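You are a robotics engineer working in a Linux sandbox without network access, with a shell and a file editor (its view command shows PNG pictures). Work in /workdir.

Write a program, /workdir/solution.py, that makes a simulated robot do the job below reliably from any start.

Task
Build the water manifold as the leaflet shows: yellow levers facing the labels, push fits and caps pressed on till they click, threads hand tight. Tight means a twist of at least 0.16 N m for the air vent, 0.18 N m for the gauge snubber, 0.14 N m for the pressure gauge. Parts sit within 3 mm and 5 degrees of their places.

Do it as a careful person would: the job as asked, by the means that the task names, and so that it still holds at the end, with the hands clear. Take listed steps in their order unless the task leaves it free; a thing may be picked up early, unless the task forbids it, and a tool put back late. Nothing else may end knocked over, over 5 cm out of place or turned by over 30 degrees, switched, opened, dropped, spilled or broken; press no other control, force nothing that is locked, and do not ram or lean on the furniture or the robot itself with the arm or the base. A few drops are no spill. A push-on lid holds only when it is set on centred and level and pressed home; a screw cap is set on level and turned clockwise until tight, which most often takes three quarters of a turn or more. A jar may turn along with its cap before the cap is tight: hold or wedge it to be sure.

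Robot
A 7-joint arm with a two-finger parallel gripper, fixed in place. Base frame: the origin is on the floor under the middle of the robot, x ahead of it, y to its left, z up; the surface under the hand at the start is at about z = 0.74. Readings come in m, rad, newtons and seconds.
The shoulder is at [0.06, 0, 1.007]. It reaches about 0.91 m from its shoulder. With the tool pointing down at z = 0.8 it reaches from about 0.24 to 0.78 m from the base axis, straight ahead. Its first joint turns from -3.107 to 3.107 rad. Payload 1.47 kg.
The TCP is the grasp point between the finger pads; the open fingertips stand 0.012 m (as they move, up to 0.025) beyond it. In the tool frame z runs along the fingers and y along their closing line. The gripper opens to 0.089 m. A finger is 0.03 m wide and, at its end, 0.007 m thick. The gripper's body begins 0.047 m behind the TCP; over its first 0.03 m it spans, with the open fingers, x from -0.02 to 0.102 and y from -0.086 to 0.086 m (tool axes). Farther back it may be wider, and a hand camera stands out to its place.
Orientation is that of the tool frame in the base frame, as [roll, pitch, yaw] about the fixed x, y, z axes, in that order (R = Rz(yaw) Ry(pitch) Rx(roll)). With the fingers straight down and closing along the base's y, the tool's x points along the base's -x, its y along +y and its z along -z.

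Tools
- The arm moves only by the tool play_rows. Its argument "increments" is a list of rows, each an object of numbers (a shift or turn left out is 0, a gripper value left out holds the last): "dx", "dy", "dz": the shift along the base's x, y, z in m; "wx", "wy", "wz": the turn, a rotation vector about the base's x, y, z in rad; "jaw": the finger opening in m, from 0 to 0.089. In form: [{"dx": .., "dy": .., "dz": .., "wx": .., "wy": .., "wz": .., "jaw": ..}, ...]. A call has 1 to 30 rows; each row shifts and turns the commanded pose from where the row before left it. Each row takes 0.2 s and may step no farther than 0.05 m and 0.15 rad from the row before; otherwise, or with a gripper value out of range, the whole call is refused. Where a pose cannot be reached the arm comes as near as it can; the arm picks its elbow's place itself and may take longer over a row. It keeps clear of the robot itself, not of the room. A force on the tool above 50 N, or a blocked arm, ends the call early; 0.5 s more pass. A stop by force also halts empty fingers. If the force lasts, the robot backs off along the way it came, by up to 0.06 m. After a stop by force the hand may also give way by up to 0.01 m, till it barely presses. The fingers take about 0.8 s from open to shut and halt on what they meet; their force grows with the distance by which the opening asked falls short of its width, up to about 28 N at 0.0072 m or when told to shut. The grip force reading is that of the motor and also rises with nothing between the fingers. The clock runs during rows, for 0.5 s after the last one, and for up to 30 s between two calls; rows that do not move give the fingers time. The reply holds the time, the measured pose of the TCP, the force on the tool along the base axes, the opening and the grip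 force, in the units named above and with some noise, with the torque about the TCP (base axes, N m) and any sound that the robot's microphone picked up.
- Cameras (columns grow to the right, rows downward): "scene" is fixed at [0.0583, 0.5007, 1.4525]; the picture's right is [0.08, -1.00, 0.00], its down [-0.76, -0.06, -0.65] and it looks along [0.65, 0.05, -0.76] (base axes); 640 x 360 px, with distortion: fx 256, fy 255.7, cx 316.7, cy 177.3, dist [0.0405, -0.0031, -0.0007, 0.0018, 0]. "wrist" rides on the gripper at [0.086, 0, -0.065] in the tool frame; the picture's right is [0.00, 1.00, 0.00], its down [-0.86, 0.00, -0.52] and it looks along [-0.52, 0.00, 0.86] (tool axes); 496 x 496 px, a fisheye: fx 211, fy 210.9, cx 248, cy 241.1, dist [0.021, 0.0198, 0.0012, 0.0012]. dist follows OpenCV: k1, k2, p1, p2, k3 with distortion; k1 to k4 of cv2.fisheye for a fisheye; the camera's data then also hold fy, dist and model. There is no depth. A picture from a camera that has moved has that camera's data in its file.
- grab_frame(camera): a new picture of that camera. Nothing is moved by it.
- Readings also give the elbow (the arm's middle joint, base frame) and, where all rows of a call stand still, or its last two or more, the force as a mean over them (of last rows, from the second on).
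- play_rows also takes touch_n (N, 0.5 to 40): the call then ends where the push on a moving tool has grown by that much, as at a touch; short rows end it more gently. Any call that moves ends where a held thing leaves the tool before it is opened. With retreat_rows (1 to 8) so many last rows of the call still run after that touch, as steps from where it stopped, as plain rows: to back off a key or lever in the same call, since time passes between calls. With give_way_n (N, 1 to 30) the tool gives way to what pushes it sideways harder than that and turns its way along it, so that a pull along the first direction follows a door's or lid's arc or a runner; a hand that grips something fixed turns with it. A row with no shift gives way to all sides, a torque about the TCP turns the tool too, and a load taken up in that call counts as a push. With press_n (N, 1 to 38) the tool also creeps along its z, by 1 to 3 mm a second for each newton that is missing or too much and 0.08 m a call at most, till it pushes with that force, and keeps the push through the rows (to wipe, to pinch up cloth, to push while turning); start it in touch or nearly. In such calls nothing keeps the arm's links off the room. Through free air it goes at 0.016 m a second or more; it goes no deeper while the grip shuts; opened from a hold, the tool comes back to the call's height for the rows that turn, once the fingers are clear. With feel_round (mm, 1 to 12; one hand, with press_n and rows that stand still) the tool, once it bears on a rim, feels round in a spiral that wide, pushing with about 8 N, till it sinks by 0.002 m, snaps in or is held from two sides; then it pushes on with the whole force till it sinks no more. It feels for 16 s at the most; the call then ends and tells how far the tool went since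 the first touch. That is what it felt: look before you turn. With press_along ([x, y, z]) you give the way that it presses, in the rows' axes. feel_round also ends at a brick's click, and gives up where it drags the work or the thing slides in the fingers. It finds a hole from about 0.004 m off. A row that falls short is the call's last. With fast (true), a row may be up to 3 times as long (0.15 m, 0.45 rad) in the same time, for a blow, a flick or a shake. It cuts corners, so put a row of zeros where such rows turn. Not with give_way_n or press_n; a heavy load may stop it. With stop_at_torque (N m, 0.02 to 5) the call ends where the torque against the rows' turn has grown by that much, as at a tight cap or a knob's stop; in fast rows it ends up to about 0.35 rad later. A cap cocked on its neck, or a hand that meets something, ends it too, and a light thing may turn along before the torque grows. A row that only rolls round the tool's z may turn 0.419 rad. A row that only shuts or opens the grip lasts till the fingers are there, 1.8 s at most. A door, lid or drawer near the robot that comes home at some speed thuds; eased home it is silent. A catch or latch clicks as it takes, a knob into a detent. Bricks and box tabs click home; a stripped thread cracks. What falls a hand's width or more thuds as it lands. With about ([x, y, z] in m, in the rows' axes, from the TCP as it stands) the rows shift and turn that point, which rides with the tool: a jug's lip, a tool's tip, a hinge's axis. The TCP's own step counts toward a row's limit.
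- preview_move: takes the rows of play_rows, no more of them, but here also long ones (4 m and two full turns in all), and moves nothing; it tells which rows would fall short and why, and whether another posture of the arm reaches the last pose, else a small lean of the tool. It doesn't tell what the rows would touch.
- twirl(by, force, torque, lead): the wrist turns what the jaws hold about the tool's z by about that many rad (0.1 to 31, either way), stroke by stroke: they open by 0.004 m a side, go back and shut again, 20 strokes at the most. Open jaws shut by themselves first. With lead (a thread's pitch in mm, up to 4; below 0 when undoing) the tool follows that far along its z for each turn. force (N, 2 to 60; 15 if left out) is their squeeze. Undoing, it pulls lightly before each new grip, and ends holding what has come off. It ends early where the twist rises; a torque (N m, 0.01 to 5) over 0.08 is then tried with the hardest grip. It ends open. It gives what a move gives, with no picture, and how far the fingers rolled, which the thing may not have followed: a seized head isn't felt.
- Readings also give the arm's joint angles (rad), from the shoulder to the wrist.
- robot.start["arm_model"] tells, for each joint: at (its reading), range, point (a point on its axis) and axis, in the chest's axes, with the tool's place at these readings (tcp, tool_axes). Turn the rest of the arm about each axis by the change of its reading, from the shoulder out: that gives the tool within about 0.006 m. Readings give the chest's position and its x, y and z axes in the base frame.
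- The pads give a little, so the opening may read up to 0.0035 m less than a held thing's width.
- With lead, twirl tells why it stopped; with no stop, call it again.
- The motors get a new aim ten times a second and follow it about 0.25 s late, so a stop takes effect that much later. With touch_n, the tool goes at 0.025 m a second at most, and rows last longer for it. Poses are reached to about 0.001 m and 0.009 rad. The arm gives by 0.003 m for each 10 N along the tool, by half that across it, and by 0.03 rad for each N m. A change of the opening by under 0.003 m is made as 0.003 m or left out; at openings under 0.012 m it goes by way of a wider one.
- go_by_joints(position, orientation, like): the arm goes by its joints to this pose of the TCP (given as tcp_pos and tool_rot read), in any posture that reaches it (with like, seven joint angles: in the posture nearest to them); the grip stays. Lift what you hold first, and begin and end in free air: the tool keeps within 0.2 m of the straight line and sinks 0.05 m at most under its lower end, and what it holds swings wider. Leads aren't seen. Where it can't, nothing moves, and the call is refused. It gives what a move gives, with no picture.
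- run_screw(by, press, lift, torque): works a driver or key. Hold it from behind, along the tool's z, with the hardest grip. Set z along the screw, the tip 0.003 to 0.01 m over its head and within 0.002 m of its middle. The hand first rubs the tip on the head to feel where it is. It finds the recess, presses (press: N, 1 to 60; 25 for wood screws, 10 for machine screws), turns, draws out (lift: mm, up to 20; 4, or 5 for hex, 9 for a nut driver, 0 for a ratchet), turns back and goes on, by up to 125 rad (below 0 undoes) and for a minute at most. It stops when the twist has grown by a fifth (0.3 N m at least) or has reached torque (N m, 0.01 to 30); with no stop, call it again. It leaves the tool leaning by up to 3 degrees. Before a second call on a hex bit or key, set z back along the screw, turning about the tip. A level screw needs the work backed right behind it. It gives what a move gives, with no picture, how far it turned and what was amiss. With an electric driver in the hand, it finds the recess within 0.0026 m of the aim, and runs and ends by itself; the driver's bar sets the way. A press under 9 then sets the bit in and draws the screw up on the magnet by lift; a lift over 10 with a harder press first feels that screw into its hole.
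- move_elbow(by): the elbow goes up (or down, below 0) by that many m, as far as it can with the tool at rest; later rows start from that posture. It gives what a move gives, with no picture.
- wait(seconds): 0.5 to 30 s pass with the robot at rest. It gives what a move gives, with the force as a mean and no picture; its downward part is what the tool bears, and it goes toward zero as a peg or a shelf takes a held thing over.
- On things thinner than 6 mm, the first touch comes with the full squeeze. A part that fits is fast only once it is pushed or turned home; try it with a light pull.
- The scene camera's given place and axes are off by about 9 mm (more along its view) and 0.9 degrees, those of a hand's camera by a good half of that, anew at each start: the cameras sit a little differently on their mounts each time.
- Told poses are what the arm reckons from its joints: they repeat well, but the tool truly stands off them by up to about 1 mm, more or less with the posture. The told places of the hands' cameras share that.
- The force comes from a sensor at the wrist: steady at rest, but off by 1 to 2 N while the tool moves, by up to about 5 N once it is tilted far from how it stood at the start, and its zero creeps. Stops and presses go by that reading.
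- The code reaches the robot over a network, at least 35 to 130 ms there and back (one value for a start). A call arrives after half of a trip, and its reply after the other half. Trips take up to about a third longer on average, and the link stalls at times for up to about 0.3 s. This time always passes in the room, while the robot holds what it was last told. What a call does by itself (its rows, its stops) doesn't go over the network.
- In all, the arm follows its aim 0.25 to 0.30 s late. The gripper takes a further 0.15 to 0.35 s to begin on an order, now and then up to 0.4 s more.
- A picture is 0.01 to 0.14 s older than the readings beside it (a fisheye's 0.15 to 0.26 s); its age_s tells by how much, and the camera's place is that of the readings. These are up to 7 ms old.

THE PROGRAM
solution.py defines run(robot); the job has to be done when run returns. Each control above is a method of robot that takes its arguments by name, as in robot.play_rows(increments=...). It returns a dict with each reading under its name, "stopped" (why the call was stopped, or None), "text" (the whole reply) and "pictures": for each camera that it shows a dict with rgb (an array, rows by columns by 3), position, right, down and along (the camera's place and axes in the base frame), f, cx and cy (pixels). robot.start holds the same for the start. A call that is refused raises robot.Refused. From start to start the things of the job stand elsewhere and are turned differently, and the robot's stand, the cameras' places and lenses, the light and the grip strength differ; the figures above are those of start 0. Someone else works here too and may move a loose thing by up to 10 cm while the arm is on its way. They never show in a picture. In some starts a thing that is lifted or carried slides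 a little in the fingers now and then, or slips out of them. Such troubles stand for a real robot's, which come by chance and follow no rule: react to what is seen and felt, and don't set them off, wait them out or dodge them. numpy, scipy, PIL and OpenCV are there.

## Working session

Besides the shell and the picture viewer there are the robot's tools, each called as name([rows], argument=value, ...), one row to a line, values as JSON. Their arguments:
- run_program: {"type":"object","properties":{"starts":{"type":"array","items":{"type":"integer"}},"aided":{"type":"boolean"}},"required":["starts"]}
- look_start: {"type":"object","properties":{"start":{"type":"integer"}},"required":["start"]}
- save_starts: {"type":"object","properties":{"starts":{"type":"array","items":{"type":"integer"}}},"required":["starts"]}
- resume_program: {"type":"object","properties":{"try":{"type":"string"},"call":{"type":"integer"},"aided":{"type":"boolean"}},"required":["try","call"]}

Start 0 reads:
t: 0.0
tcp_pos: [0.4291, 0.2411, 1.0825]
tool_rot: [3.142, 0.0, 3.142]
ft_force: [0.0, 0.0, 0.0]
wrist_torque: [0.0, 0.0, 0.0]
finger_gap: 0.0888
gripper_force: 0.2
joint angles: [0.595, -0.127, -0.016, 1.85, -0.002, 1.419, -2.562]
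elbow: [0.0732, 0.0081, 1.3038]
chest position: [0.0001, 0.0, 1.007]
chest axes: [[1.0, 0.0004, 0.0], [-0.0004, 1.0, 0.0], [0.0, 0.0, 1.0]]
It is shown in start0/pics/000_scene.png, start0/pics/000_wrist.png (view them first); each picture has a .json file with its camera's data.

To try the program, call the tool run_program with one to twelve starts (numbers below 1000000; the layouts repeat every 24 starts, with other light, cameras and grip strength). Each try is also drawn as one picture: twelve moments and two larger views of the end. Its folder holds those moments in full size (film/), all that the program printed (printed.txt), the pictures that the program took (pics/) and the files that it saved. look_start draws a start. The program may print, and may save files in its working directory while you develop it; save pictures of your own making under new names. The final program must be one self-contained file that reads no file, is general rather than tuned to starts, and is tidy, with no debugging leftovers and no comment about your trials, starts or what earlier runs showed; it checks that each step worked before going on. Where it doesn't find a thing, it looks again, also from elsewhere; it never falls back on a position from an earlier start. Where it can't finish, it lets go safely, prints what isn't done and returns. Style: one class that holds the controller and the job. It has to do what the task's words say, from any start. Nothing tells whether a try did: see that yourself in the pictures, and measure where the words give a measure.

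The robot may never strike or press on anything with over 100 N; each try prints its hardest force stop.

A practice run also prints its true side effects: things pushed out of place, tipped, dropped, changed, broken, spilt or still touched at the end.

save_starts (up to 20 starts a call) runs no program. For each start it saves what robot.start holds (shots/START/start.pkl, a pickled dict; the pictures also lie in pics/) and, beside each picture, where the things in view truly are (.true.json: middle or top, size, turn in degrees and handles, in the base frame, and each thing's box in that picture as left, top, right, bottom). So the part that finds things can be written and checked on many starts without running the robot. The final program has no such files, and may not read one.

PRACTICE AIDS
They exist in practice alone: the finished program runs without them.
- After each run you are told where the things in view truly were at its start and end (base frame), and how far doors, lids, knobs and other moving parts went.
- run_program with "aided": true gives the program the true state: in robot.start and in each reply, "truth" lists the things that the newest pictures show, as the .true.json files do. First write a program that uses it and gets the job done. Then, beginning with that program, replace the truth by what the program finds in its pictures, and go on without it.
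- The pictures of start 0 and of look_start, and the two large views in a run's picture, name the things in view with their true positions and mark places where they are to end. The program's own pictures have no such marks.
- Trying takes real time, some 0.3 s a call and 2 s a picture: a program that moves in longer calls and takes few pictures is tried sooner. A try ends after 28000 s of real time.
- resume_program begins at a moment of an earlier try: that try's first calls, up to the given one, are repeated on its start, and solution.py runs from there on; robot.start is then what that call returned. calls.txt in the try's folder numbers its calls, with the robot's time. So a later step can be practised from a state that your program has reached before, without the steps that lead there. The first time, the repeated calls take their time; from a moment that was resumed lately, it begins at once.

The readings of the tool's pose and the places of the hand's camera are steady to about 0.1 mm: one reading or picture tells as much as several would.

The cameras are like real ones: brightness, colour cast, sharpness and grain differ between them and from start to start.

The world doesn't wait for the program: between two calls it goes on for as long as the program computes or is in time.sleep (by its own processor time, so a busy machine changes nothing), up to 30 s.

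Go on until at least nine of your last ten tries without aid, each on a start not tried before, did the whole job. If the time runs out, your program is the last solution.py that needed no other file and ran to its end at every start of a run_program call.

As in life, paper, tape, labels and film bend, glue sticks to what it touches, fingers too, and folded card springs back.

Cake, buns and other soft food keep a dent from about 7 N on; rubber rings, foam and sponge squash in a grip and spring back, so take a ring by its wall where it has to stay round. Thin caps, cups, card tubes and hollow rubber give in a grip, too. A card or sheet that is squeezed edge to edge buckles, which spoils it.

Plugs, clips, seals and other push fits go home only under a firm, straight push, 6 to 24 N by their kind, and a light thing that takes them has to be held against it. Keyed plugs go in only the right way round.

```bash
cd /workdir; ls -laR . | head -50; cat start0/pics/*.json; nproc; free -g; python3 -c "import cv2, scipy, numpy; print(cv2.__version__, scipy.__version__, numpy.__version__)"; python3 --version
```

```text
.:
total 16
drwxr-xr-x  4 agent agent 4096 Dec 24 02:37 .
drwxr-xr-x 22 root  root  4096 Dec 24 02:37 ..
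drwxr-xr-x  2 agent agent 4096 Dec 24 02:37 pics
drwxr-xr-x  3 agent agent 4096 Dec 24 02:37 start0

./pics:
total 8
drwxr-xr-x 2 agent agent 4096 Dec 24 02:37 .
drwxr-xr-x 4 agent agent 4096 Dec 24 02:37 ..

./start0:
total 12
drwxr-xr-x 3 agent agent 4096 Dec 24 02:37 .
drwxr-xr-x 4 agent agent 4096 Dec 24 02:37 ..
drwxr-xr-x 2 agent agent 4096 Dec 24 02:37 pics

./start0/pics:
total 788
drwxr-xr-x 2 agent agent   4096 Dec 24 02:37 .
drwxr-xr-x 3 agent agent   4096 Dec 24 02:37 ..
-rw-r--r-- 1 agent agent    276 Jan  1  1970 000_scene.json
-rw-r--r-- 1 agent agent 385685 Jan  1  1970 000_scene.png
-rw-r--r-- 1 agent agent    270 Jan  1  1970 000_wrist.json
-rw-r--r-- 1 agent agent 400269 Jan  1  1970 000_wrist.png
{"position": [0.0583, 0.5007, 1.4525], "right": [0.0829, -0.9966, 0.0], "down": [-0.757, -0.0629, -0.6504], "along": [0.6481, 0.0539, -0.7596], "f": 256.0, "cx": 316.7, "cy": 177.3, "fy": 255.7, "dist": [0.0405, -0.0031, -0.0007, 0.0018, 0], "model": "radial", "age_s": 0.113}{"position": [0.3435, 0.2409, 1.147], "right": [0.0003, 1.0, -0.0002], "down": [0.8557, -0.0001, 0.5175], "along": [0.5175, -0.0003, -0.8557], "f": 211.0, "cx": 248.0, "cy": 241.1, "fy": 210.9, "dist": [0.021, 0.0198, 0.0012, 0.0012], "model": "fisheye", "age_s": 0.229}2
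               total        used        free      shared  buff/cache   available
Mem:               3           0           3           0           0           3
Swap:              0           0           0
4.12.0 1.16.1 2.3.5
Python 3.13.15
```

View /workdir/start0/pics/000_scene.png

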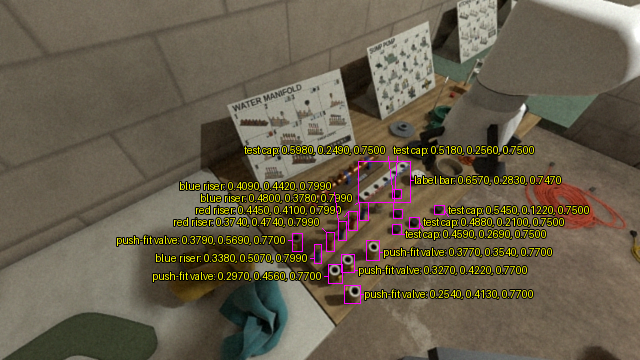

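View /workdir/start0/pics/000_wrist.png

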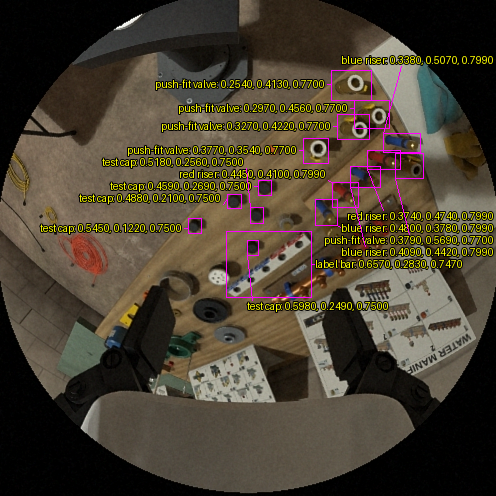

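save_starts(starts=[0,1,2,3,4,5,6,7,8,9,10,11])

```text
shots/0: start.pkl, pics/000_scene.true.json, pics/000_wrist.true.json
shots/1: start.pkl, pics/000_scene.true.json, pics/000_wrist.true.json
shots/2: start.pkl, pics/000_scene.true.json, pics/000_wrist.true.json
shots/3: start.pkl, pics/000_scene.true.json, pics/000_wrist.true.json
shots/4: start.pkl, pics/000_scene.true.json, pics/000_wrist.true.json
shots/5: start.pkl, pics/000_scene.true.json, pics/000_wrist.true.json
shots/6: start.pkl, pics/000_scene.true.json, pics/000_wrist.true.json
shots/7: start.pkl, pics/000_scene.true.json, pics/000_wrist.true.json
shots/8: start.pkl, pics/000_scene.true.json, pics/000_wrist.true.json
shots/9: start.pkl, pics/000_scene.true.json, pics/000_wrist.true.json
shots/10: start.pkl, pics/000_scene.true.json, pics/000_wrist.true.json
shots/11: start.pkl, pics/000_scene.true.json, pics/000_wrist.true.json
```

look_start(start=1)

```text
t: 0.0
tcp_pos: [0.4426, -0.0249, 1.0495]
tool_rot: [-3.141, 0.0, 3.141]
ft_force: [0.0, 0.0, 0.0]
wrist_torque: [0.0, 0.0, 0.0]
finger_gap: 0.0889
gripper_force: 0.0
joint angles: [1.346, -0.813, -0.983, 2.084, -0.649, 1.585, -2.606]
elbow: [0.0599, -0.1979, 1.2291]
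chest position: [-0.0001, 0.0001, 1.0071]
chest axes: [[1.0, 0.0004, 0.0], [-0.0004, 1.0, 0.0], [0.0, 0.0, 1.0]]
pictures: runs/002_start1/pics/000_scene.png, runs/002_start1/pics/000_wrist.png
```

```bash
cd /workdir; ls -R shots/0 runs; cat shots/0/pics/000_scene.true.json; echo; cat shots/0/pics/000_wrist.true.json; python3 -c "
import pickle
d=pickle.load(open('shots/0/start.pkl','rb'))
for k,v in d.items():
    if k=='pictures':
        for c,p in v.items(): print(c,{a:(b if a!='rgb' else b.shape) for a,b in p.items()})
    else: print(k,v)
"
```

```text
runs:
002_start1

runs/002_start1:
pics

runs/002_start1/pics:
000_scene.json
000_scene.png
000_wrist.json
000_wrist.png

shots/0:
pics
start.pkl

shots/0/pics:
000_scene.json
000_scene.png
000_scene.true.json
000_wrist.json
000_wrist.png
000_wrist.true.json
{"time_s": 0.0, "things": [{"name": "label bar", "centre": [0.657, 0.283, 0.747], "size": [0.248, 0.032, 0.014], "yaw": -45.0, "tilt": 0, "foot_top_z": [0.74, 0.754], "box": [358, 161, 410, 202]}, {"name": "push-fit valve", "centre": [0.297, 0.456, 0.77], "size": [0.027, 0.036, 0.06], "yaw": -46.0, "tilt": 0, "foot_top_z": [0.74, 0.8], "box": [328, 264, 342, 283]}, {"name": "red riser", "centre": [0.374, 0.474, 0.799], "size": [0.018, 0.018, 0.102], "yaw": -42.0, "tilt": 0, "foot_top_z": [0.748, 0.85], "box": [326, 232, 334, 251]}, {"name": "test cap", "centre": [0.459, 0.269, 0.75], "size": [0.025, 0.025, 0.021], "yaw": 43.0, "tilt": 0, "foot_top_z": [0.74, 0.761], "box": [392, 224, 401, 234]}, {"name": "push-fit valve", "centre": [0.327, 0.422, 0.77], "size": [0.027, 0.036, 0.06], "yaw": -53.0, "tilt": 0, "foot_top_z": [0.74, 0.8], "box": [341, 254, 354, 272]}, {"name": "red riser", "centre": [0.445, 0.41, 0.799], "size": [0.018, 0.018, 0.102], "yaw": -42.0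, "tilt": 0, "foot_top_z": [0.748, 0.85], "box": [348, 211, 357, 230]}, {"name": "test cap", "centre": [0.488, 0.21, 0.75], "size": [0.025, 0.025, 0.021], "yaw": 125.0, "tilt": 0, "foot_top_z": [0.74, 0.761], "box": [409, 217, 419, 228]}, {"name": "push-fit valve", "centre": [0.377, 0.354, 0.77], "size": [0.027, 0.036, 0.06], "yaw": 97.0, "tilt": 0, "foot_top_z": [0.74, 0.8], "box": [366, 240, 379, 260]}, {"name": "blue riser", "centre": [0.338, 0.507, 0.799], "size": [0.018, 0.018, 0.102], "yaw": -42.0, "tilt": 0, "foot_top_z": [0.748, 0.85], "box": [314, 244, 321, 263]}, {"name": "test cap", "centre": [0.545, 0.122, 0.75], "size": [0.025, 0.025, 0.021], "yaw": -48.0, "tilt": 0, "foot_top_z": [0.74, 0.761], "box": [434, 205, 444, 214]}, {"name": "push-fit valve", "centre": [0.254, 0.413, 0.77], "size": [0.027, 0.036, 0.06], "yaw": 166.0, "tilt": 0, "foot_top_z": [0.74, 0.8], "box": [344, 285, 360, 303]}, {"name": "blue riser", "centre": [0.48, 0.378, 0.799], "size": [0.018, 0.018, 0.102], "yaw": -42.0, "tilt": 0, "foot_top_z": [0.748, 0.85], "box": [359, 202, 368, 220]}, {"name": "test cap", "centre": [0.518, 0.256, 0.75], "size": [0.025, 0.025, 0.021], "yaw": 143.0, "tilt": 0, "foot_top_z": [0.74, 0.761], "box": [393, 209, 402, 218]}, {"name": "push-fit valve", "centre": [0.379, 0.569, 0.77], "size": [0.027, 0.036, 0.06], "yaw": -97.0, "tilt": 0, "foot_top_z": [0.74, 0.8], "box": [292, 233, 302, 251]}, {"name": "blue riser", "centre": [0.409, 0.442, 0.799], "size": [0.018, 0.018, 0.102], "yaw": -42.0, "tilt": 0, "foot_top_z": [0.748, 0.85], "box": [338, 221, 346, 240]}, {"name": "test cap", "centre": [0.598, 0.249, 0.75], "size": [0.025, 0.025, 0.021], "yaw": -119.0, "tilt": 0, "foot_top_z": [0.74, 0.761], "box": [392, 189, 401, 198]}]}
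{"time_s": 0.0, "things": [{"name": "label bar", "centre": [0.657, 0.283, 0.747], "size": [0.248, 0.032, 0.014], "yaw": -45.0, "tilt": 0, "foot_top_z": [0.74, 0.754], "box": [226, 231, 311, 297]}, {"name": "push-fit valve", "centre": [0.297, 0.456, 0.77], "size": [0.027, 0.036, 0.06], "yaw": -46.0, "tilt": 0, "foot_top_z": [0.74, 0.8], "box": [354, 100, 389, 128]}, {"name": "red riser", "centre": [0.374, 0.474, 0.799], "size": [0.018, 0.018, 0.102], "yaw": -42.0, "tilt": 0, "foot_top_z": [0.748, 0.85], "box": [367, 150, 400, 169]}, {"name": "test cap", "centre": [0.459, 0.269, 0.75], "size": [0.025, 0.025, 0.021], "yaw": 43.0, "tilt": 0, "foot_top_z": [0.74, 0.761], "box": [258, 180, 271, 195]}, {"name": "push-fit valve", "centre": [0.327, 0.422, 0.77], "size": [0.027, 0.036, 0.06], "yaw": -53.0, "tilt": 0, "foot_top_z": [0.74, 0.8], "box": [337, 114, 369, 139]}, {"name": "red riser", "centre": [0.445, 0.41, 0.799], "size": [0.018, 0.018, 0.102], "yaw": -42.0, "tilt": 0, "foot_top_z": [0.748, 0.85], "box": [332, 182, 358, 207]}, {"name": "test cap", "centre": [0.488, 0.21, 0.75], "size": [0.025, 0.025, 0.021], "yaw": 125.0, "tilt": 0, "foot_top_z": [0.74, 0.761], "box": [227, 194, 241, 208]}, {"name": "push-fit valve", "centre": [0.377, 0.354, 0.77], "size": [0.027, 0.036, 0.06], "yaw": 97.0, "tilt": 0, "foot_top_z": [0.74, 0.8], "box": [303, 138, 328, 163]}, {"name": "blue riser", "centre": [0.338, 0.507, 0.799], "size": [0.018, 0.018, 0.102], "yaw": -42.0, "tilt": 0, "foot_top_z": [0.748, 0.85], "box": [383, 133, 420, 152]}, {"name": "test cap", "centre": [0.545, 0.122, 0.75], "size": [0.025, 0.025, 0.021], "yaw": -48.0, "tilt": 0, "foot_top_z": [0.74, 0.761], "box": [188, 218, 201, 233]}, {"name": "push-fit valve", "centre": [0.254, 0.413, 0.77], "size": [0.027, 0.036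, 0.06], "yaw": 166.0, "tilt": 0, "foot_top_z": [0.74, 0.8], "box": [331, 70, 371, 100]}, {"name": "blue riser", "centre": [0.48, 0.378, 0.799], "size": [0.018, 0.018, 0.102], "yaw": -42.0, "tilt": 0, "foot_top_z": [0.748, 0.85], "box": [315, 199, 337, 225]}, {"name": "test cap", "centre": [0.518, 0.256, 0.75], "size": [0.025, 0.025, 0.021], "yaw": 143.0, "tilt": 0, "foot_top_z": [0.74, 0.761], "box": [250, 207, 263, 223]}, {"name": "push-fit valve", "centre": [0.379, 0.569, 0.77], "size": [0.027, 0.036, 0.06], "yaw": -97.0, "tilt": 0, "foot_top_z": [0.74, 0.8], "box": [395, 153, 423, 178]}, {"name": "blue riser", "centre": [0.409, 0.442, 0.799], "size": [0.018, 0.018, 0.102], "yaw": -42.0, "tilt": 0, "foot_top_z": [0.748, 0.85], "box": [350, 166, 380, 187]}, {"name": "test cap", "centre": [0.598, 0.249, 0.75], "size": [0.025, 0.025, 0.021], "yaw": -119.0, "tilt": 0, "foot_top_z": [0.74, 0.761], "box": [247, 240, 258, 255]}]}stopped None
text t: 0.0
tcp_pos: [0.4291, 0.2411, 1.0825]
tool_rot: [3.142, 0.0, 3.142]
ft_force: [0.0, 0.0, 0.0]
wrist_torque: [0.0, 0.0, 0.0]
finger_gap: 0.0888
gripper_force: 0.2
joint angles: [0.595, -0.127, -0.016, 1.85, -0.002, 1.419, -2.562]
elbow: [0.0732, 0.0081, 1.3038]
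chest position: [0.0001, 0.0, 1.007]
chest axes: [[1.0, 0.0004, 0.0], [-0.0004, 1.0, 0.0], [0.0, 0.0, 1.0]]
t 0.0
tcp_pos [0.4291, 0.2411, 1.0825]
tool_rot [3.142, 0.0, 3.142]
ft_force [0.0, 0.0, 0.0]
wrist_torque [0.0, 0.0, 0.0]
finger_gap 0.0888
gripper_force 0.2
joint angles [0.595, -0.127, -0.016, 1.85, -0.002, 1.419, -2.562]
elbow [0.0732, 0.0081, 1.3038]
chest position [0.0001, 0.0, 1.007]
chest axes [[1.0, 0.0004, 0.0], [-0.0004, 1.0, 0.0], [0.0, 0.0, 1.0]]
scene {'position': array([0.0583, 0.5007, 1.4525]), 'right': array([ 0.0829, -0.9966,  0.    ]), 'down': array([-0.757 , -0.0629, -0.6504]), 'along': array([ 0.6481,  0.0539, -0.7596]), 'f': 256.0, 'cx': 316.7, 'cy': 177.3, 'fy': 255.7, 'dist': array([ 0.0405, -0.0031, -0.0007,  0.0018,  0.    ]), 'model': 'radial', 'age_s': 0.113, 'rgb': (360, 640, 3)}
wrist {'position': array([0.3435, 0.2409, 1.147 ]), 'right': array([ 3.e-04,  1.e+00, -2.e-04]), 'down': array([ 8.557e-01, -1.000e-04,  5.175e-01]), 'along': array([ 5.175e-01, -3.000e-04, -8.557e-01]), 'f': 211.0, 'cx': 248.0, 'cy': 241.1, 'fy': 210.9, 'dist': array([0.021 , 0.0198, 0.0012, 0.0012]), 'model': 'fisheye', 'age_s': 0.229, 'rgb': (496, 496, 3)}
arm_model {'at': [0.59551, -0.12793, -0.01588, 1.85022, -0.00209, 1.41895, -2.56127], 'range': [[-3.05433, 3.05433], [-2.02458, 2.05949], [-3.05433, 3.05433], [-0.05236, 3.15905], [-3.05433, 3.05433], [-1.65806, 3.10669], [-3.05433, 3.05433]], 'point': [[0.06, 0.0, 0.0], [0.06, 0.0, 0.0], [0.0291, -0.021, 0.2906], [0.0726, 0.0076, 0.2973], [0.3657, 0.1994, 0.3222], [0.3657, 0.1994, 0.3222], [0.4293, 0.2411, 0.2252]], 'axis': [[0.0, 0.0, 1.0], [-0.5609, 0.8279, 0.0], [-0.1056, -0.0715, 0.9918], [-0.5478, 0.8366, 0.002], [0.8269, 0.5418, -0.1509], [-0.5481, 0.8364, 0.0], [0.0003, 0.0002, -1.0]], 'slides': [False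, False, False, False, False, False, False], 'tcp': [0.4293, 0.2411, 0.0754], 'tool_axes': [[-1.0, 0.0002, -0.0003], [0.0002, 1.0, 0.0002], [0.0003, 0.0002, -1.0]]}
```

View /workdir/runs/002_start1/pics/000_scene.png

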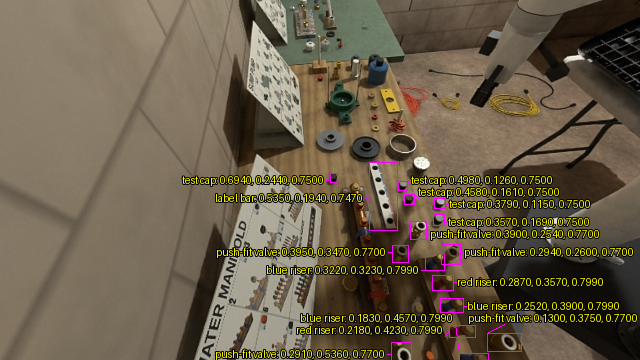

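View /workdir/runs/002_start1/pics/000_wrist.png

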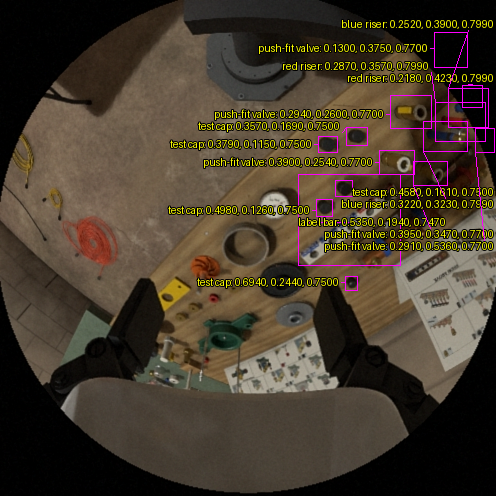

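```bash
cd /workdir; mkdir -p v; python3 -c "
import cv2,numpy as np
ims=[cv2.imread(f'shots/{i}/pics/000_scene.png') for i in range(12)]
print([i.shape for i in ims])
ims=[cv2.resize(i,(640,360)) for i in ims]
cv2.imwrite('v/scenes.png',np.vstack([np.hstack(ims[r*3:r*3+3]) for r in range(4)]))
ims=[cv2.imread(f'shots/{i}/pics/000_wrist.png') for i in range(12)]
print([i.shape for i in ims])
cv2.imwrite('v/wrists.png',np.vstack([np.hstack(ims[r*4:r*4+4]) for r in range(3)]))
im=cv2.imread('shots/0/pics/000_wrist.png')
cv2.imwrite('v/w0.png',cv2.resize(im[50:400,150:490],None,fx=4,fy=4,interpolation=cv2.INTER_CUBIC))
"
python3 - <<'E'
import json,pickle
for s in range(12):
    d=pickle.load(open(f'/workdir/shots/{s}/start.pkl','rb'))
    print('start',s,d['tcp_pos'],d['pictures']['scene']['position'],d['chest position'])
    T={}
    for c in ('scene','wrist'):
        for t in json.load(open(f'/workdir/shots/{s}/pics/000_{c}.true.json'))['things']:
            T[(t['name'],tuple(t['centre']))]=t
    for k in sorted(T):
        t=T[k]
        if s<3 or t['name'] not in('test cap','push-fit valve'): print('   ',t['name'],t['centre'],t['size'],t['yaw'],{a:b for a,b in t.items() if a not in('name','centre','size','yaw','box','foot_top_z','tilt')})
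E
```

```text
[(360, 640, 3), (360, 640, 3), (360, 640, 3), (360, 640, 3), (360, 640, 3), (360, 640, 3), (360, 640, 3), (360, 640, 3), (360, 640, 3), (360, 640, 3), (360, 640, 3), (360, 640, 3)]
[(496, 496, 3), (496, 496, 3), (496, 496, 3), (496, 496, 3), (496, 496, 3), (496, 496, 3), (496, 496, 3), (496, 496, 3), (496, 496, 3), (496, 496, 3), (496, 496, 3), (496, 496, 3)]
start 0 [0.4291, 0.2411, 1.0825] [0.0583 0.5007 1.4525] [0.0001, 0.0, 1.007]
    blue riser [0.338, 0.507, 0.799] [0.018, 0.018, 0.102] -42.0 {}
    blue riser [0.409, 0.442, 0.799] [0.018, 0.018, 0.102] -42.0 {}
    blue riser [0.48, 0.378, 0.799] [0.018, 0.018, 0.102] -42.0 {}
    label bar [0.657, 0.283, 0.747] [0.248, 0.032, 0.014] -45.0 {}
    push-fit valve [0.254, 0.413, 0.77] [0.027, 0.036, 0.06] 166.0 {}
    push-fit valve [0.297, 0.456, 0.77] [0.027, 0.036, 0.06] -46.0 {}
    push-fit valve [0.327, 0.422, 0.77] [0.027, 0.036, 0.06] -53.0 {}
    push-fit valve [0.377, 0.354, 0.77] [0.027, 0.036, 0.06] 97.0 {}
    push-fit valve [0.379, 0.569, 0.77] [0.027, 0.036, 0.06] -97.0 {}
    red riser [0.374, 0.474, 0.799] [0.018, 0.018, 0.102] -42.0 {}
    red riser [0.445, 0.41, 0.799] [0.018, 0.018, 0.102] -42.0 {}
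    test cap [0.459, 0.269, 0.75] [0.025, 0.025, 0.021] 43.0 {}
    test cap [0.488, 0.21, 0.75] [0.025, 0.025, 0.021] 125.0 {}
    test cap [0.518, 0.256, 0.75] [0.025, 0.025, 0.021] 143.0 {}
    test cap [0.545, 0.122, 0.75] [0.025, 0.025, 0.021] -48.0 {}
    test cap [0.598, 0.249, 0.75] [0.025, 0.025, 0.021] -119.0 {}
start 1 [0.4426, -0.0249, 1.0495] [0.4046 0.6444 1.4522] [-0.0001, 0.0001, 1.0071]
    blue riser [0.183, 0.457, 0.799] [0.018, 0.018, 0.102] -44.0 {}
    blue riser [0.252, 0.39, 0.799] [0.018, 0.018, 0.102] -44.0 {}
    blue riser [0.322, 0.323, 0.799] [0.018, 0.018, 0.102] -44.0 {}
    label bar [0.535, 0.194, 0.747] [0.248, 0.032, 0.014] -45.0 {}
    push-fit valve [0.13, 0.375, 0.77] [0.027, 0.036, 0.06] -73.0 {}
    push-fit valve [0.291, 0.536, 0.77] [0.027, 0.036, 0.06] 53.0 {}
    push-fit valve [0.294, 0.26, 0.77] [0.027, 0.036, 0.06] 3.0 {}
    push-fit valve [0.39, 0.254, 0.77] [0.027, 0.036, 0.06] 171.0 {}
    push-fit valve [0.395, 0.347, 0.77] [0.027, 0.036, 0.06] -168.0 {}
    red riser [0.218, 0.423, 0.799] [0.018, 0.018, 0.102] -44.0 {}
    red riser [0.287, 0.357, 0.799] [0.018, 0.018, 0.102] -44.0 {}
    test cap [0.357, 0.169, 0.75] [0.025, 0.025, 0.021] -135.0 {}
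    test cap [0.379, 0.115, 0.75] [0.025, 0.025, 0.021] -103.0 {}
    test cap [0.458, 0.161, 0.75] [0.025, 0.025, 0.021] 89.0 {}
    test cap [0.498, 0.126, 0.75] [0.025, 0.025, 0.021] 84.0 {}
    test cap [0.694, 0.244, 0.75] [0.025, 0.025, 0.021] -175.0 {}
start 2 [0.0002, 0.4808, 1.0844] [0.2171 0.6487 1.4504] [-0.0, 0.0001, 1.0071]
    blue riser [0.138, 0.472, 0.799] [0.018, 0.018, 0.102] 1.0 {}
    blue riser [0.234, 0.475, 0.799] [0.018, 0.018, 0.102] 1.0 {}
    blue riser [0.33, 0.477, 0.799] [0.018, 0.018, 0.102] 1.0 {}
    label bar [0.515, 0.515, 0.747] [0.248, 0.032, 0.014] 0.0 {}
    push-fit valve [0.079, 0.4, 0.77] [0.027, 0.036, 0.06] -49.0 {}
    push-fit valve [0.181, 0.763, 0.77] [0.027, 0.036, 0.06] -122.0 {}
    push-fit valve [0.262, 0.385, 0.77] [0.027, 0.036, 0.06] -166.0 {}
    push-fit valve [0.34, 0.54, 0.77] [0.027, 0.036, 0.06] 39.0 {}
    push-fit valve [0.348, 0.389, 0.77] [0.027, 0.036, 0.06] -171.0 {}
    red riser [0.186, 0.474, 0.799] [0.018, 0.018, 0.102] 1.0 {}
    red riser [0.282, 0.476, 0.799] [0.018, 0.018, 0.102] 1.0 {}
    test cap [0.207, 0.541, 0.75] [0.025, 0.025, 0.021] 101.0 {}
    test cap [0.432, 0.332, 0.75] [0.025, 0.025, 0.021] 180.0 {}
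    test cap [0.468, 0.398, 0.75] [0.025, 0.025, 0.021] 98.0 {}
    test cap [0.512, 0.337, 0.75] [0.025, 0.025, 0.021] 65.0 {}
    test cap [0.646, 0.378, 0.75] [0.025, 0.025, 0.021] -42.0 {}
start 3 [0.3764, 0.1069, 1.1191] [0.3964 0.6432 1.4525] [0.0001, 0.0001, 1.0071]
    blue riser [0.213, 0.435, 0.799] [0.018, 0.018, 0.102] -42.0 {}
    blue riser [0.284, 0.371, 0.799] [0.018, 0.018, 0.102] -42.0 {}
    blue riser [0.356, 0.307, 0.799] [0.018, 0.018, 0.102] -42.0 {}
    label bar [0.524, 0.229, 0.747] [0.248, 0.032, 0.014] -41.0 {}
    red riser [0.249, 0.403, 0.799] [0.018, 0.018, 0.102] -42.0 {}
    red riser [0.32, 0.339, 0.799] [0.018, 0.018, 0.102] -42.0 {}
start 4 [0.1032, 0.4529, 1.0803] [0.0548 0.6487 1.451 ] [-0.0001, 0.0, 1.0071]
    blue riser [0.239, 0.623, 0.799] [0.018, 0.018, 0.102] -45.0 {}
    blue riser [0.307, 0.555, 0.799] [0.018, 0.018, 0.102] -45.0 {}
    blue riser [0.375, 0.487, 0.799] [0.018, 0.018, 0.102] -45.0 {}
    label bar [0.554, 0.369, 0.747] [0.248, 0.032, 0.014] 131.0 {}
    red riser [0.273, 0.589, 0.799] [0.018, 0.018, 0.102] -45.0 {}
    red riser [0.341, 0.521, 0.799] [0.018, 0.018, 0.102] -45.0 {}
start 5 [0.0185, 0.4746, 1.1008] [0.2193 0.4993 1.45  ] [-0.0001, -0.0002, 1.007]
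    blue riser [0.212, 0.51, 0.799] [0.018, 0.018, 0.102] -44.0 {}
    blue riser [0.282, 0.444, 0.799] [0.018, 0.018, 0.102] -44.0 {}
    blue riser [0.351, 0.377, 0.799] [0.018, 0.018, 0.102] -44.0 {}
    label bar [0.546, 0.276, 0.747] [0.248, 0.032, 0.014] -43.0 {}
    red riser [0.247, 0.477, 0.799] [0.018, 0.018, 0.102] -44.0 {}
    red riser [0.316, 0.411, 0.799] [0.018, 0.018, 0.102] -44.0 {}
start 6 [0.3982, 0.3514, 1.0144] [ 0.0559 -0.6438  1.4532] [0.0002, 0.0001, 1.0071]
    blue riser [0.546, 0.188, 0.799] [0.018, 0.018, 0.102] -86.0 {}
    blue riser [0.552, 0.092, 0.799] [0.018, 0.018, 0.102] -86.0 {}
    blue riser [0.558, -0.004, 0.799] [0.018, 0.018, 0.102] -86.0 {}
    label bar [0.632, -0.233, 0.747] [0.248, 0.032, 0.014] -82.0 {}
    red riser [0.549, 0.14, 0.799] [0.018, 0.018, 0.102] -86.0 {}
    red riser [0.555, 0.044, 0.799] [0.018, 0.018, 0.102] -86.0 {}
start 7 [0.4587, 0.0617, 1.0367] [0.4034 0.645  1.4515] [-0.0, -0.0, 1.0071]
    blue riser [0.252, 0.402, 0.799] [0.018, 0.018, 0.102] -46.0 {}
    blue riser [0.319, 0.333, 0.799] [0.018, 0.018, 0.102] -46.0 {}
    blue riser [0.386, 0.265, 0.799] [0.018, 0.018, 0.102] -46.0 {}
    label bar [0.571, 0.179, 0.747] [0.248, 0.032, 0.014] -39.0 {}
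    red riser [0.286, 0.367, 0.799] [0.018, 0.018, 0.102] -46.0 {}
    red riser [0.353, 0.299, 0.799] [0.018, 0.018, 0.102] -46.0 {}
start 8 [0.2376, 0.4399, 1.0306] [0.3935 0.6464 1.2924] [0.0, -0.0001, 1.007]
    blue riser [0.275, 0.446, 0.799] [0.018, 0.018, 0.102] -45.0 {}
    blue riser [0.343, 0.378, 0.799] [0.018, 0.018, 0.102] -45.0 {}
    blue riser [0.411, 0.311, 0.799] [0.018, 0.018, 0.102] -45.0 {}
    label bar [0.596, 0.204, 0.747] [0.248, 0.032, 0.014] -37.0 {}
    red riser [0.309, 0.412, 0.799] [0.018, 0.018, 0.102] -45.0 {}
    red riser [0.377, 0.345, 0.799] [0.018, 0.018, 0.102] -45.0 {}
start 9 [0.4149, 0.3194, 1.018] [0.0574 0.5024 1.2926] [-0.0001, 0.0001, 1.0071]
    blue riser [0.263, 0.39, 0.799] [0.018, 0.018, 0.102] -50.0 {}
    blue riser [0.325, 0.316, 0.799] [0.018, 0.018, 0.102] -50.0 {}
    blue riser [0.387, 0.242, 0.799] [0.018, 0.018, 0.102] -50.0 {}
    label bar [0.569, 0.149, 0.747] [0.248, 0.032, 0.014] -43.0 {}
    red riser [0.294, 0.353, 0.799] [0.018, 0.018, 0.102] -50.0 {}
    red riser [0.356, 0.279, 0.799] [0.018, 0.018, 0.102] -50.0 {}
start 10 [0.1862, 0.4421, 1.0994] [0.401  0.6436 1.4517] [0.0002, 0.0002, 1.007]
    blue riser [0.281, 0.442, 0.799] [0.018, 0.018, 0.102] -51.0 {}
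    blue riser [0.342, 0.367, 0.799] [0.018, 0.018, 0.102] -51.0 {}
    blue riser [0.402, 0.292, 0.799] [0.018, 0.018, 0.102] -51.0 {}
    label bar [0.617, 0.195, 0.747] [0.248, 0.032, 0.014] -45.0 {}
    red riser [0.312, 0.404, 0.799] [0.018, 0.018, 0.102] -51.0 {}
    red riser [0.372, 0.33, 0.799] [0.018, 0.018, 0.102] -51.0 {}
start 11 [0.0335, 0.459, 1.0375] [0.2178 0.6486 1.4502] [0.0001, 0.0, 1.007]
    blue riser [0.263, 0.557, 0.799] [0.018, 0.018, 0.102] -51.0 {}
    blue riser [0.323, 0.482, 0.799] [0.018, 0.018, 0.102] -51.0 {}
    blue riser [0.383, 0.407, 0.799] [0.018, 0.018, 0.102] -51.0 {}
    label bar [0.551, 0.318, 0.747] [0.248, 0.032, 0.014] -45.0 {}
    red riser [0.293, 0.519, 0.799] [0.018, 0.018, 0.102] -51.0 {}
    red riser [0.353, 0.445, 0.799] [0.018, 0.018, 0.102] -51.0 {}
```

View /workdir/v/scenes.png

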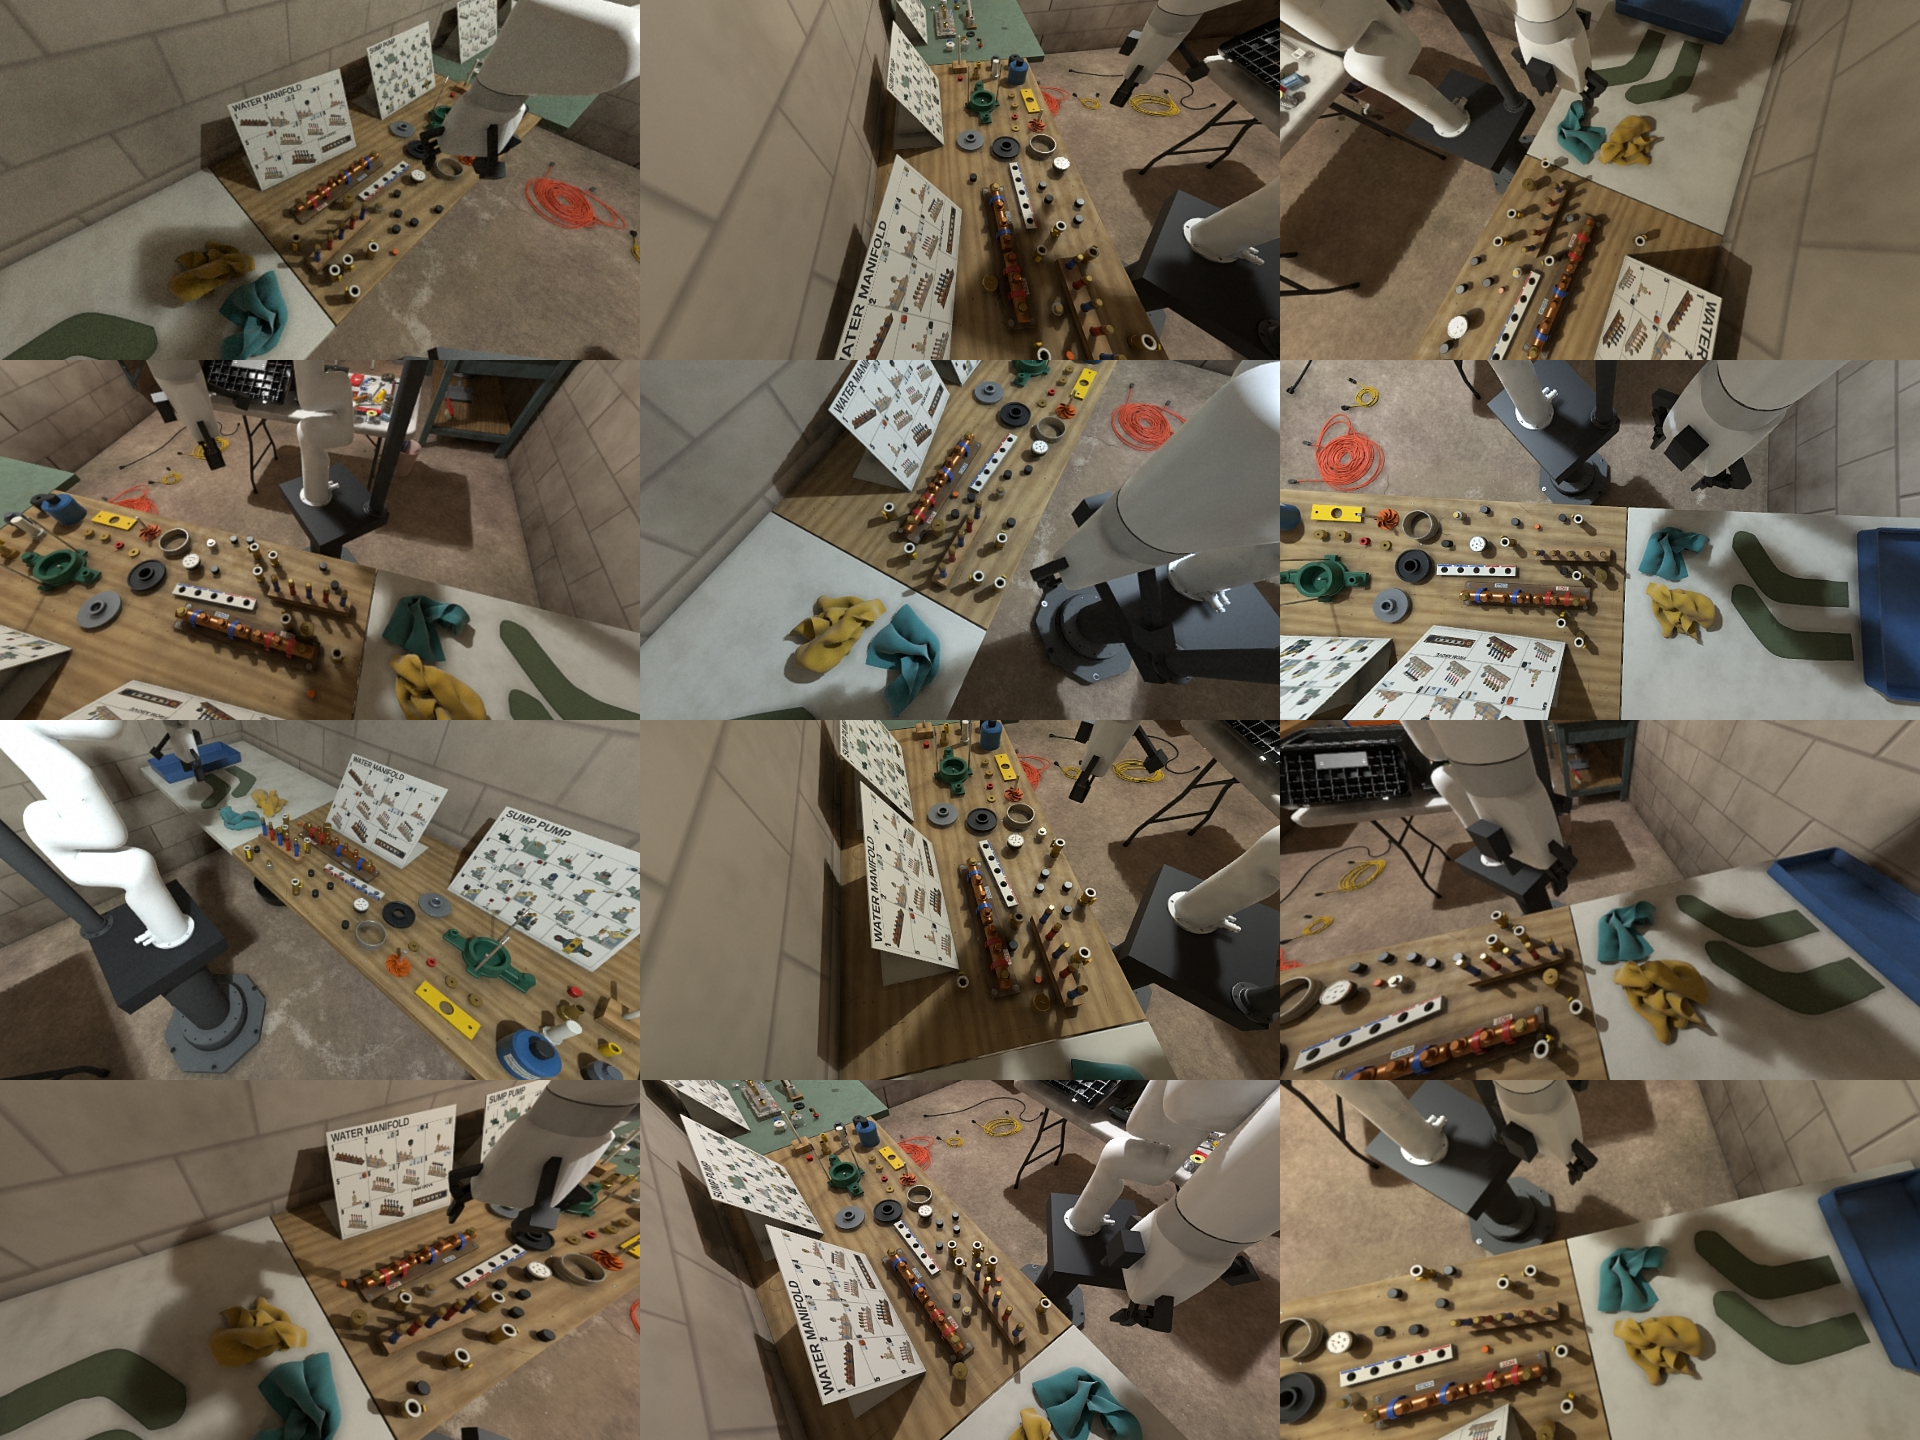

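View /workdir/v/w0.png

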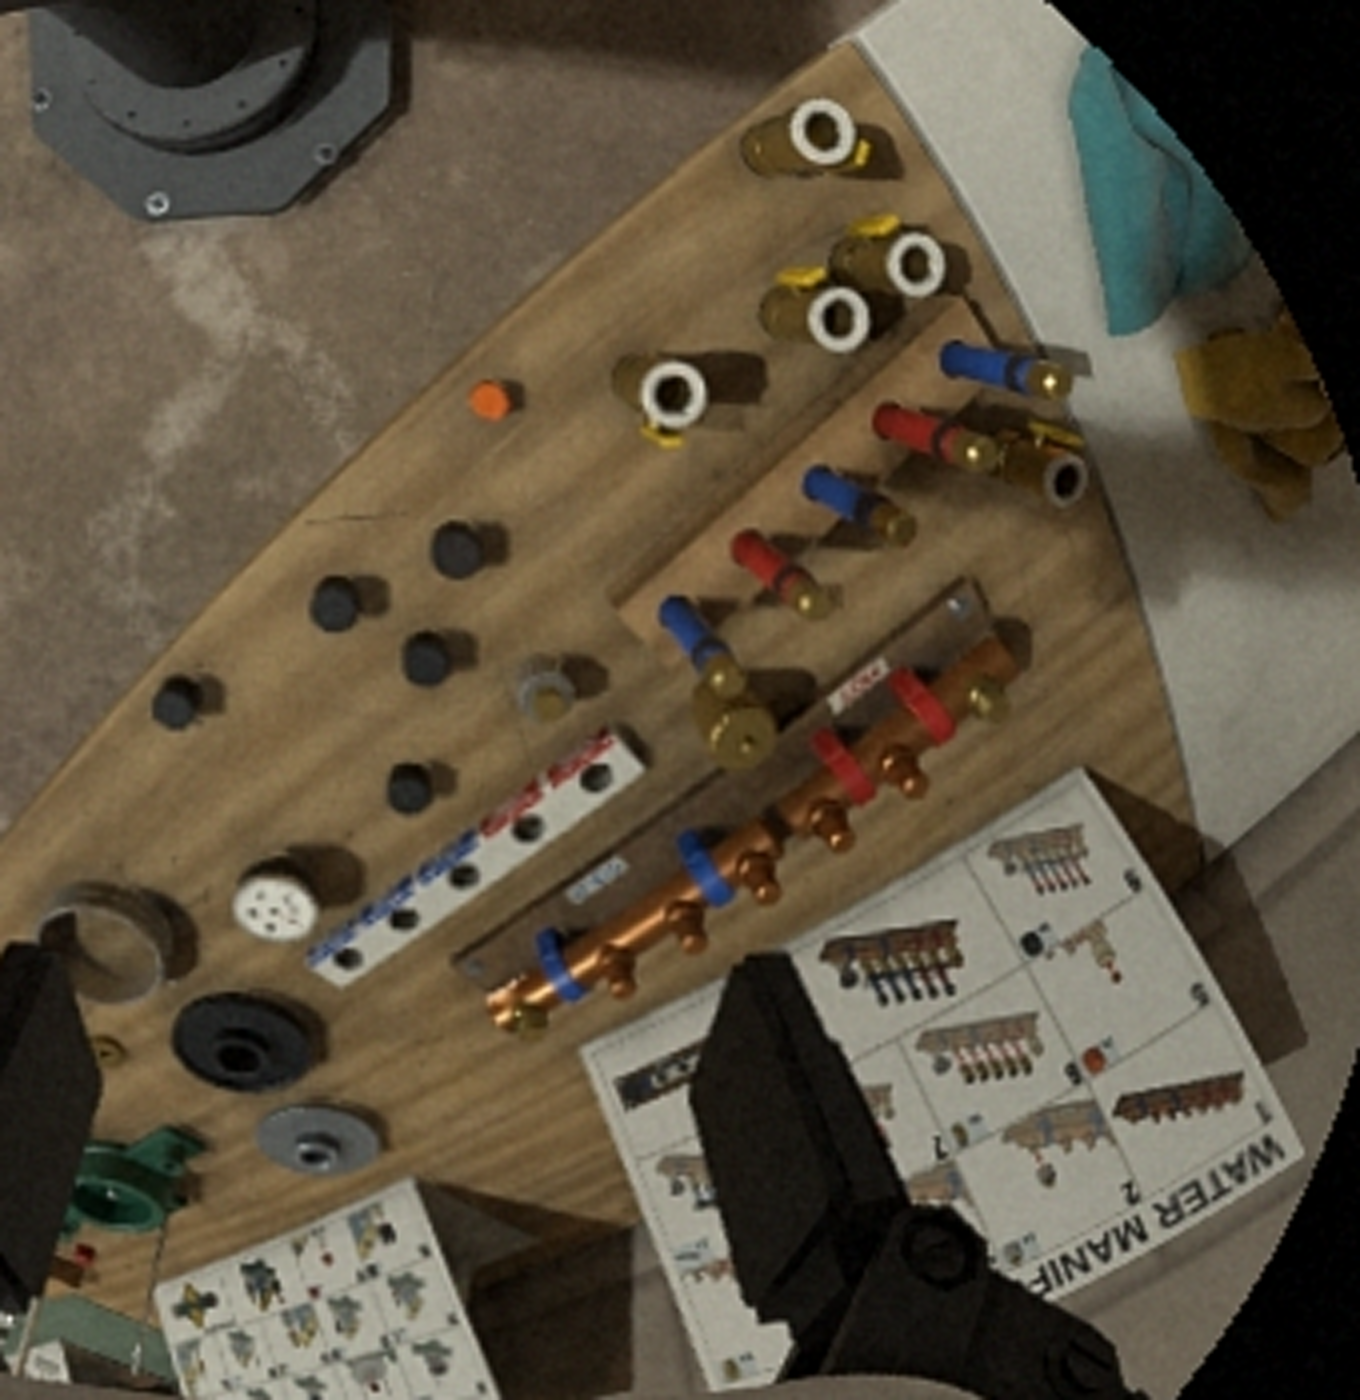

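```bash
cd /workdir; cat > cam.py <<'E'
import numpy as np, cv2, json
def rays(c, uv):
    uv=np.asarray(uv,float).reshape(-1,1,2)
    K=np.array([[c['f'],0,c['cx']],[0,c.get('fy',c['f']),c['cy']],[0,0,1.]])
    D=np.array(c['dist'],float)
    if c['model']=='fisheye':
        x=(uv[:,0,0]-c['cx'])/c['f']; y=(uv[:,0,1]-c['cy'])/c['fy']
        td=np.hypot(x,y)+1e-12; t=td.copy()
        for _ in range(20):
            t2=t*t
            t=t-(t*(1+t2*(D[0]+t2*(D[1]+t2*(D[2]+t2*D[3]))))-td)/(1+t2*(3*D[0]+t2*(5*D[1]+t2*(7*D[2]+9*t2*D[3]))))
        d=np.stack([np.sin(t)*x/td,np.sin(t)*y/td,np.cos(t)],1)
    else:
        n=cv2.undistortPoints(uv,K,D)[:,0]
        d=np.c_[n,np.ones(len(n))]; d/=np.linalg.norm(d,axis=1)[:,None]
    return d@np.array([c['right'],c['down'],c['along']])
def onz(c,uv,z):
    d=rays(c,uv); p=np.array(c['position'])
    return p+d*((z-p[2])/d[:,2])[:,None]
def proj(c,P):
    P=np.asarray(P,float); sh=P.shape[:-1]
    q=(P.reshape(-1,3)-np.array(c['position']))@np.array([c['right'],c['down'],c['along']]).T
    D=np.array(c['dist'],float)
    if c['model']=='fisheye':
        r=np.hypot(q[:,0],q[:,1])+1e-12; t=np.arctan2(r,q[:,2]); t2=t*t
        s=t*(1+t2*(D[0]+t2*(D[1]+t2*(D[2]+t2*D[3]))))/r
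        x,y=q[:,0]*s,q[:,1]*s
    else:
        a,b=q[:,0]/q[:,2],q[:,1]/q[:,2]; r2=a*a+b*b
        k=1+r2*(D[0]+r2*(D[1]+r2*D[4]))
        x=a*k+2*D[2]*a*b+D[3]*(r2+2*a*a); y=b*k+D[2]*(r2+2*b*b)+2*D[3]*a*b
    return np.stack([x*c['f']+c['cx'],y*c['fy']+c['cy']],1).reshape(*sh,2)
E
python3 - <<'E'
import sys; sys.path.insert(0,'/workdir')
from cam import *
c=json.load(open('/workdir/shots/0/pics/000_wrist.json'))
f=lambda x,y:(150+x/4,50+y/4)
for n,p,z in [('leafL',(582,1048),.74),('leafR',(1083,770),.74),('plate1',(455,955),.75),('plate2',(968,578),.75),('vent',(737,737),.78),('snub',(545,700),.76),('gauge',(275,910),.79),('orange',(490,398),.75),('port1',(527,1020),.8),('port2',(988,700),.8),('s1',(622,985),.82),('s5',(912,785),.82)]:
    print(n,onz(c,[f(*p)],z))
E
```

```text
leafL [[0.84024835 0.38427915 0.74      ]]
leafR [[0.5944011  0.73383614 0.74      ]]
plate1 [[0.72845287 0.28167531 0.75      ]]
plate2 [[0.46072906 0.56566028 0.75      ]]
vent [[0.54865294 0.42200937 0.78      ]]
snub [[0.53854242 0.32005353 0.76      ]]
gauge [[0.65498556 0.1750521  0.79      ]]
orange [[0.38731577 0.28570963 0.75      ]]
port1 [[0.73741278 0.32387141 0.8       ]]
port2 [[0.51277392 0.56244869 0.8       ]]
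s1 [[0.68772973 0.37133909 0.82      ]]
s5 [[0.55388046 0.51221888 0.82      ]]
```

```bash
cd /workdir; cat > solution.py <<'E'
import numpy as np
from scipy.spatial.transform import Rotation as Rot
def pose(r): return np.array(r['tcp_pos']), Rot.from_euler('xyz', r['tool_rot']).as_matrix()
def down(yaw): return Rot.from_euler('z',yaw).as_matrix()@np.diag([-1.,1,-1])
def run(robot):
    st={'r':robot.start}
    def go(p,R,jaw=None):
        p0,R0=pose(st['r'])
        d=np.array(p)-p0; w=Rot.from_matrix(R@R0.T).as_rotvec()
        n=int(max(np.linalg.norm(d)/0.04,np.linalg.norm(w)/0.14))+1
        row=dict(zip(('dx','dy','dz','wx','wy','wz'),map(float,np.r_[d,w]/n)))
        if jaw is not None: row['jaw']=jaw
        while n>0:
            r=robot.play_rows(increments=[row]*min(n,30)); n-=30
        st['r']=r
        print(r['text']); print(list(r.keys()), list(r['pictures'].keys()))
        return r
    def campose(c,R): return np.array(c)-R@np.array([0.086,0,-0.065])
    a=np.radians(35)
    n=np.array([np.cos(a),np.sin(a),0]); t=np.array([-np.sin(a),np.cos(a),0])
    R=Rot.from_rotvec(-t*np.radians(55)).as_matrix()@down(a)
    b=np.array([0.717,0.559,0])
    for off,h,dist in [(0,1.06,0.14),(0.13,1.05,0.09),(0,1.05,0.09),(-0.13,1.05,0.09),(-0.13,0.97,0.10),(0,0.97,0.10),(0.13,0.97,0.10)]:
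        go(campose(b-n*dist+t*off+[0,0,h],R),R)
        r=robot.grab_frame(camera='wrist')
    print(r['text'])
    r=robot.grab_frame(camera='scene')
E
```

```text
(no output)
```

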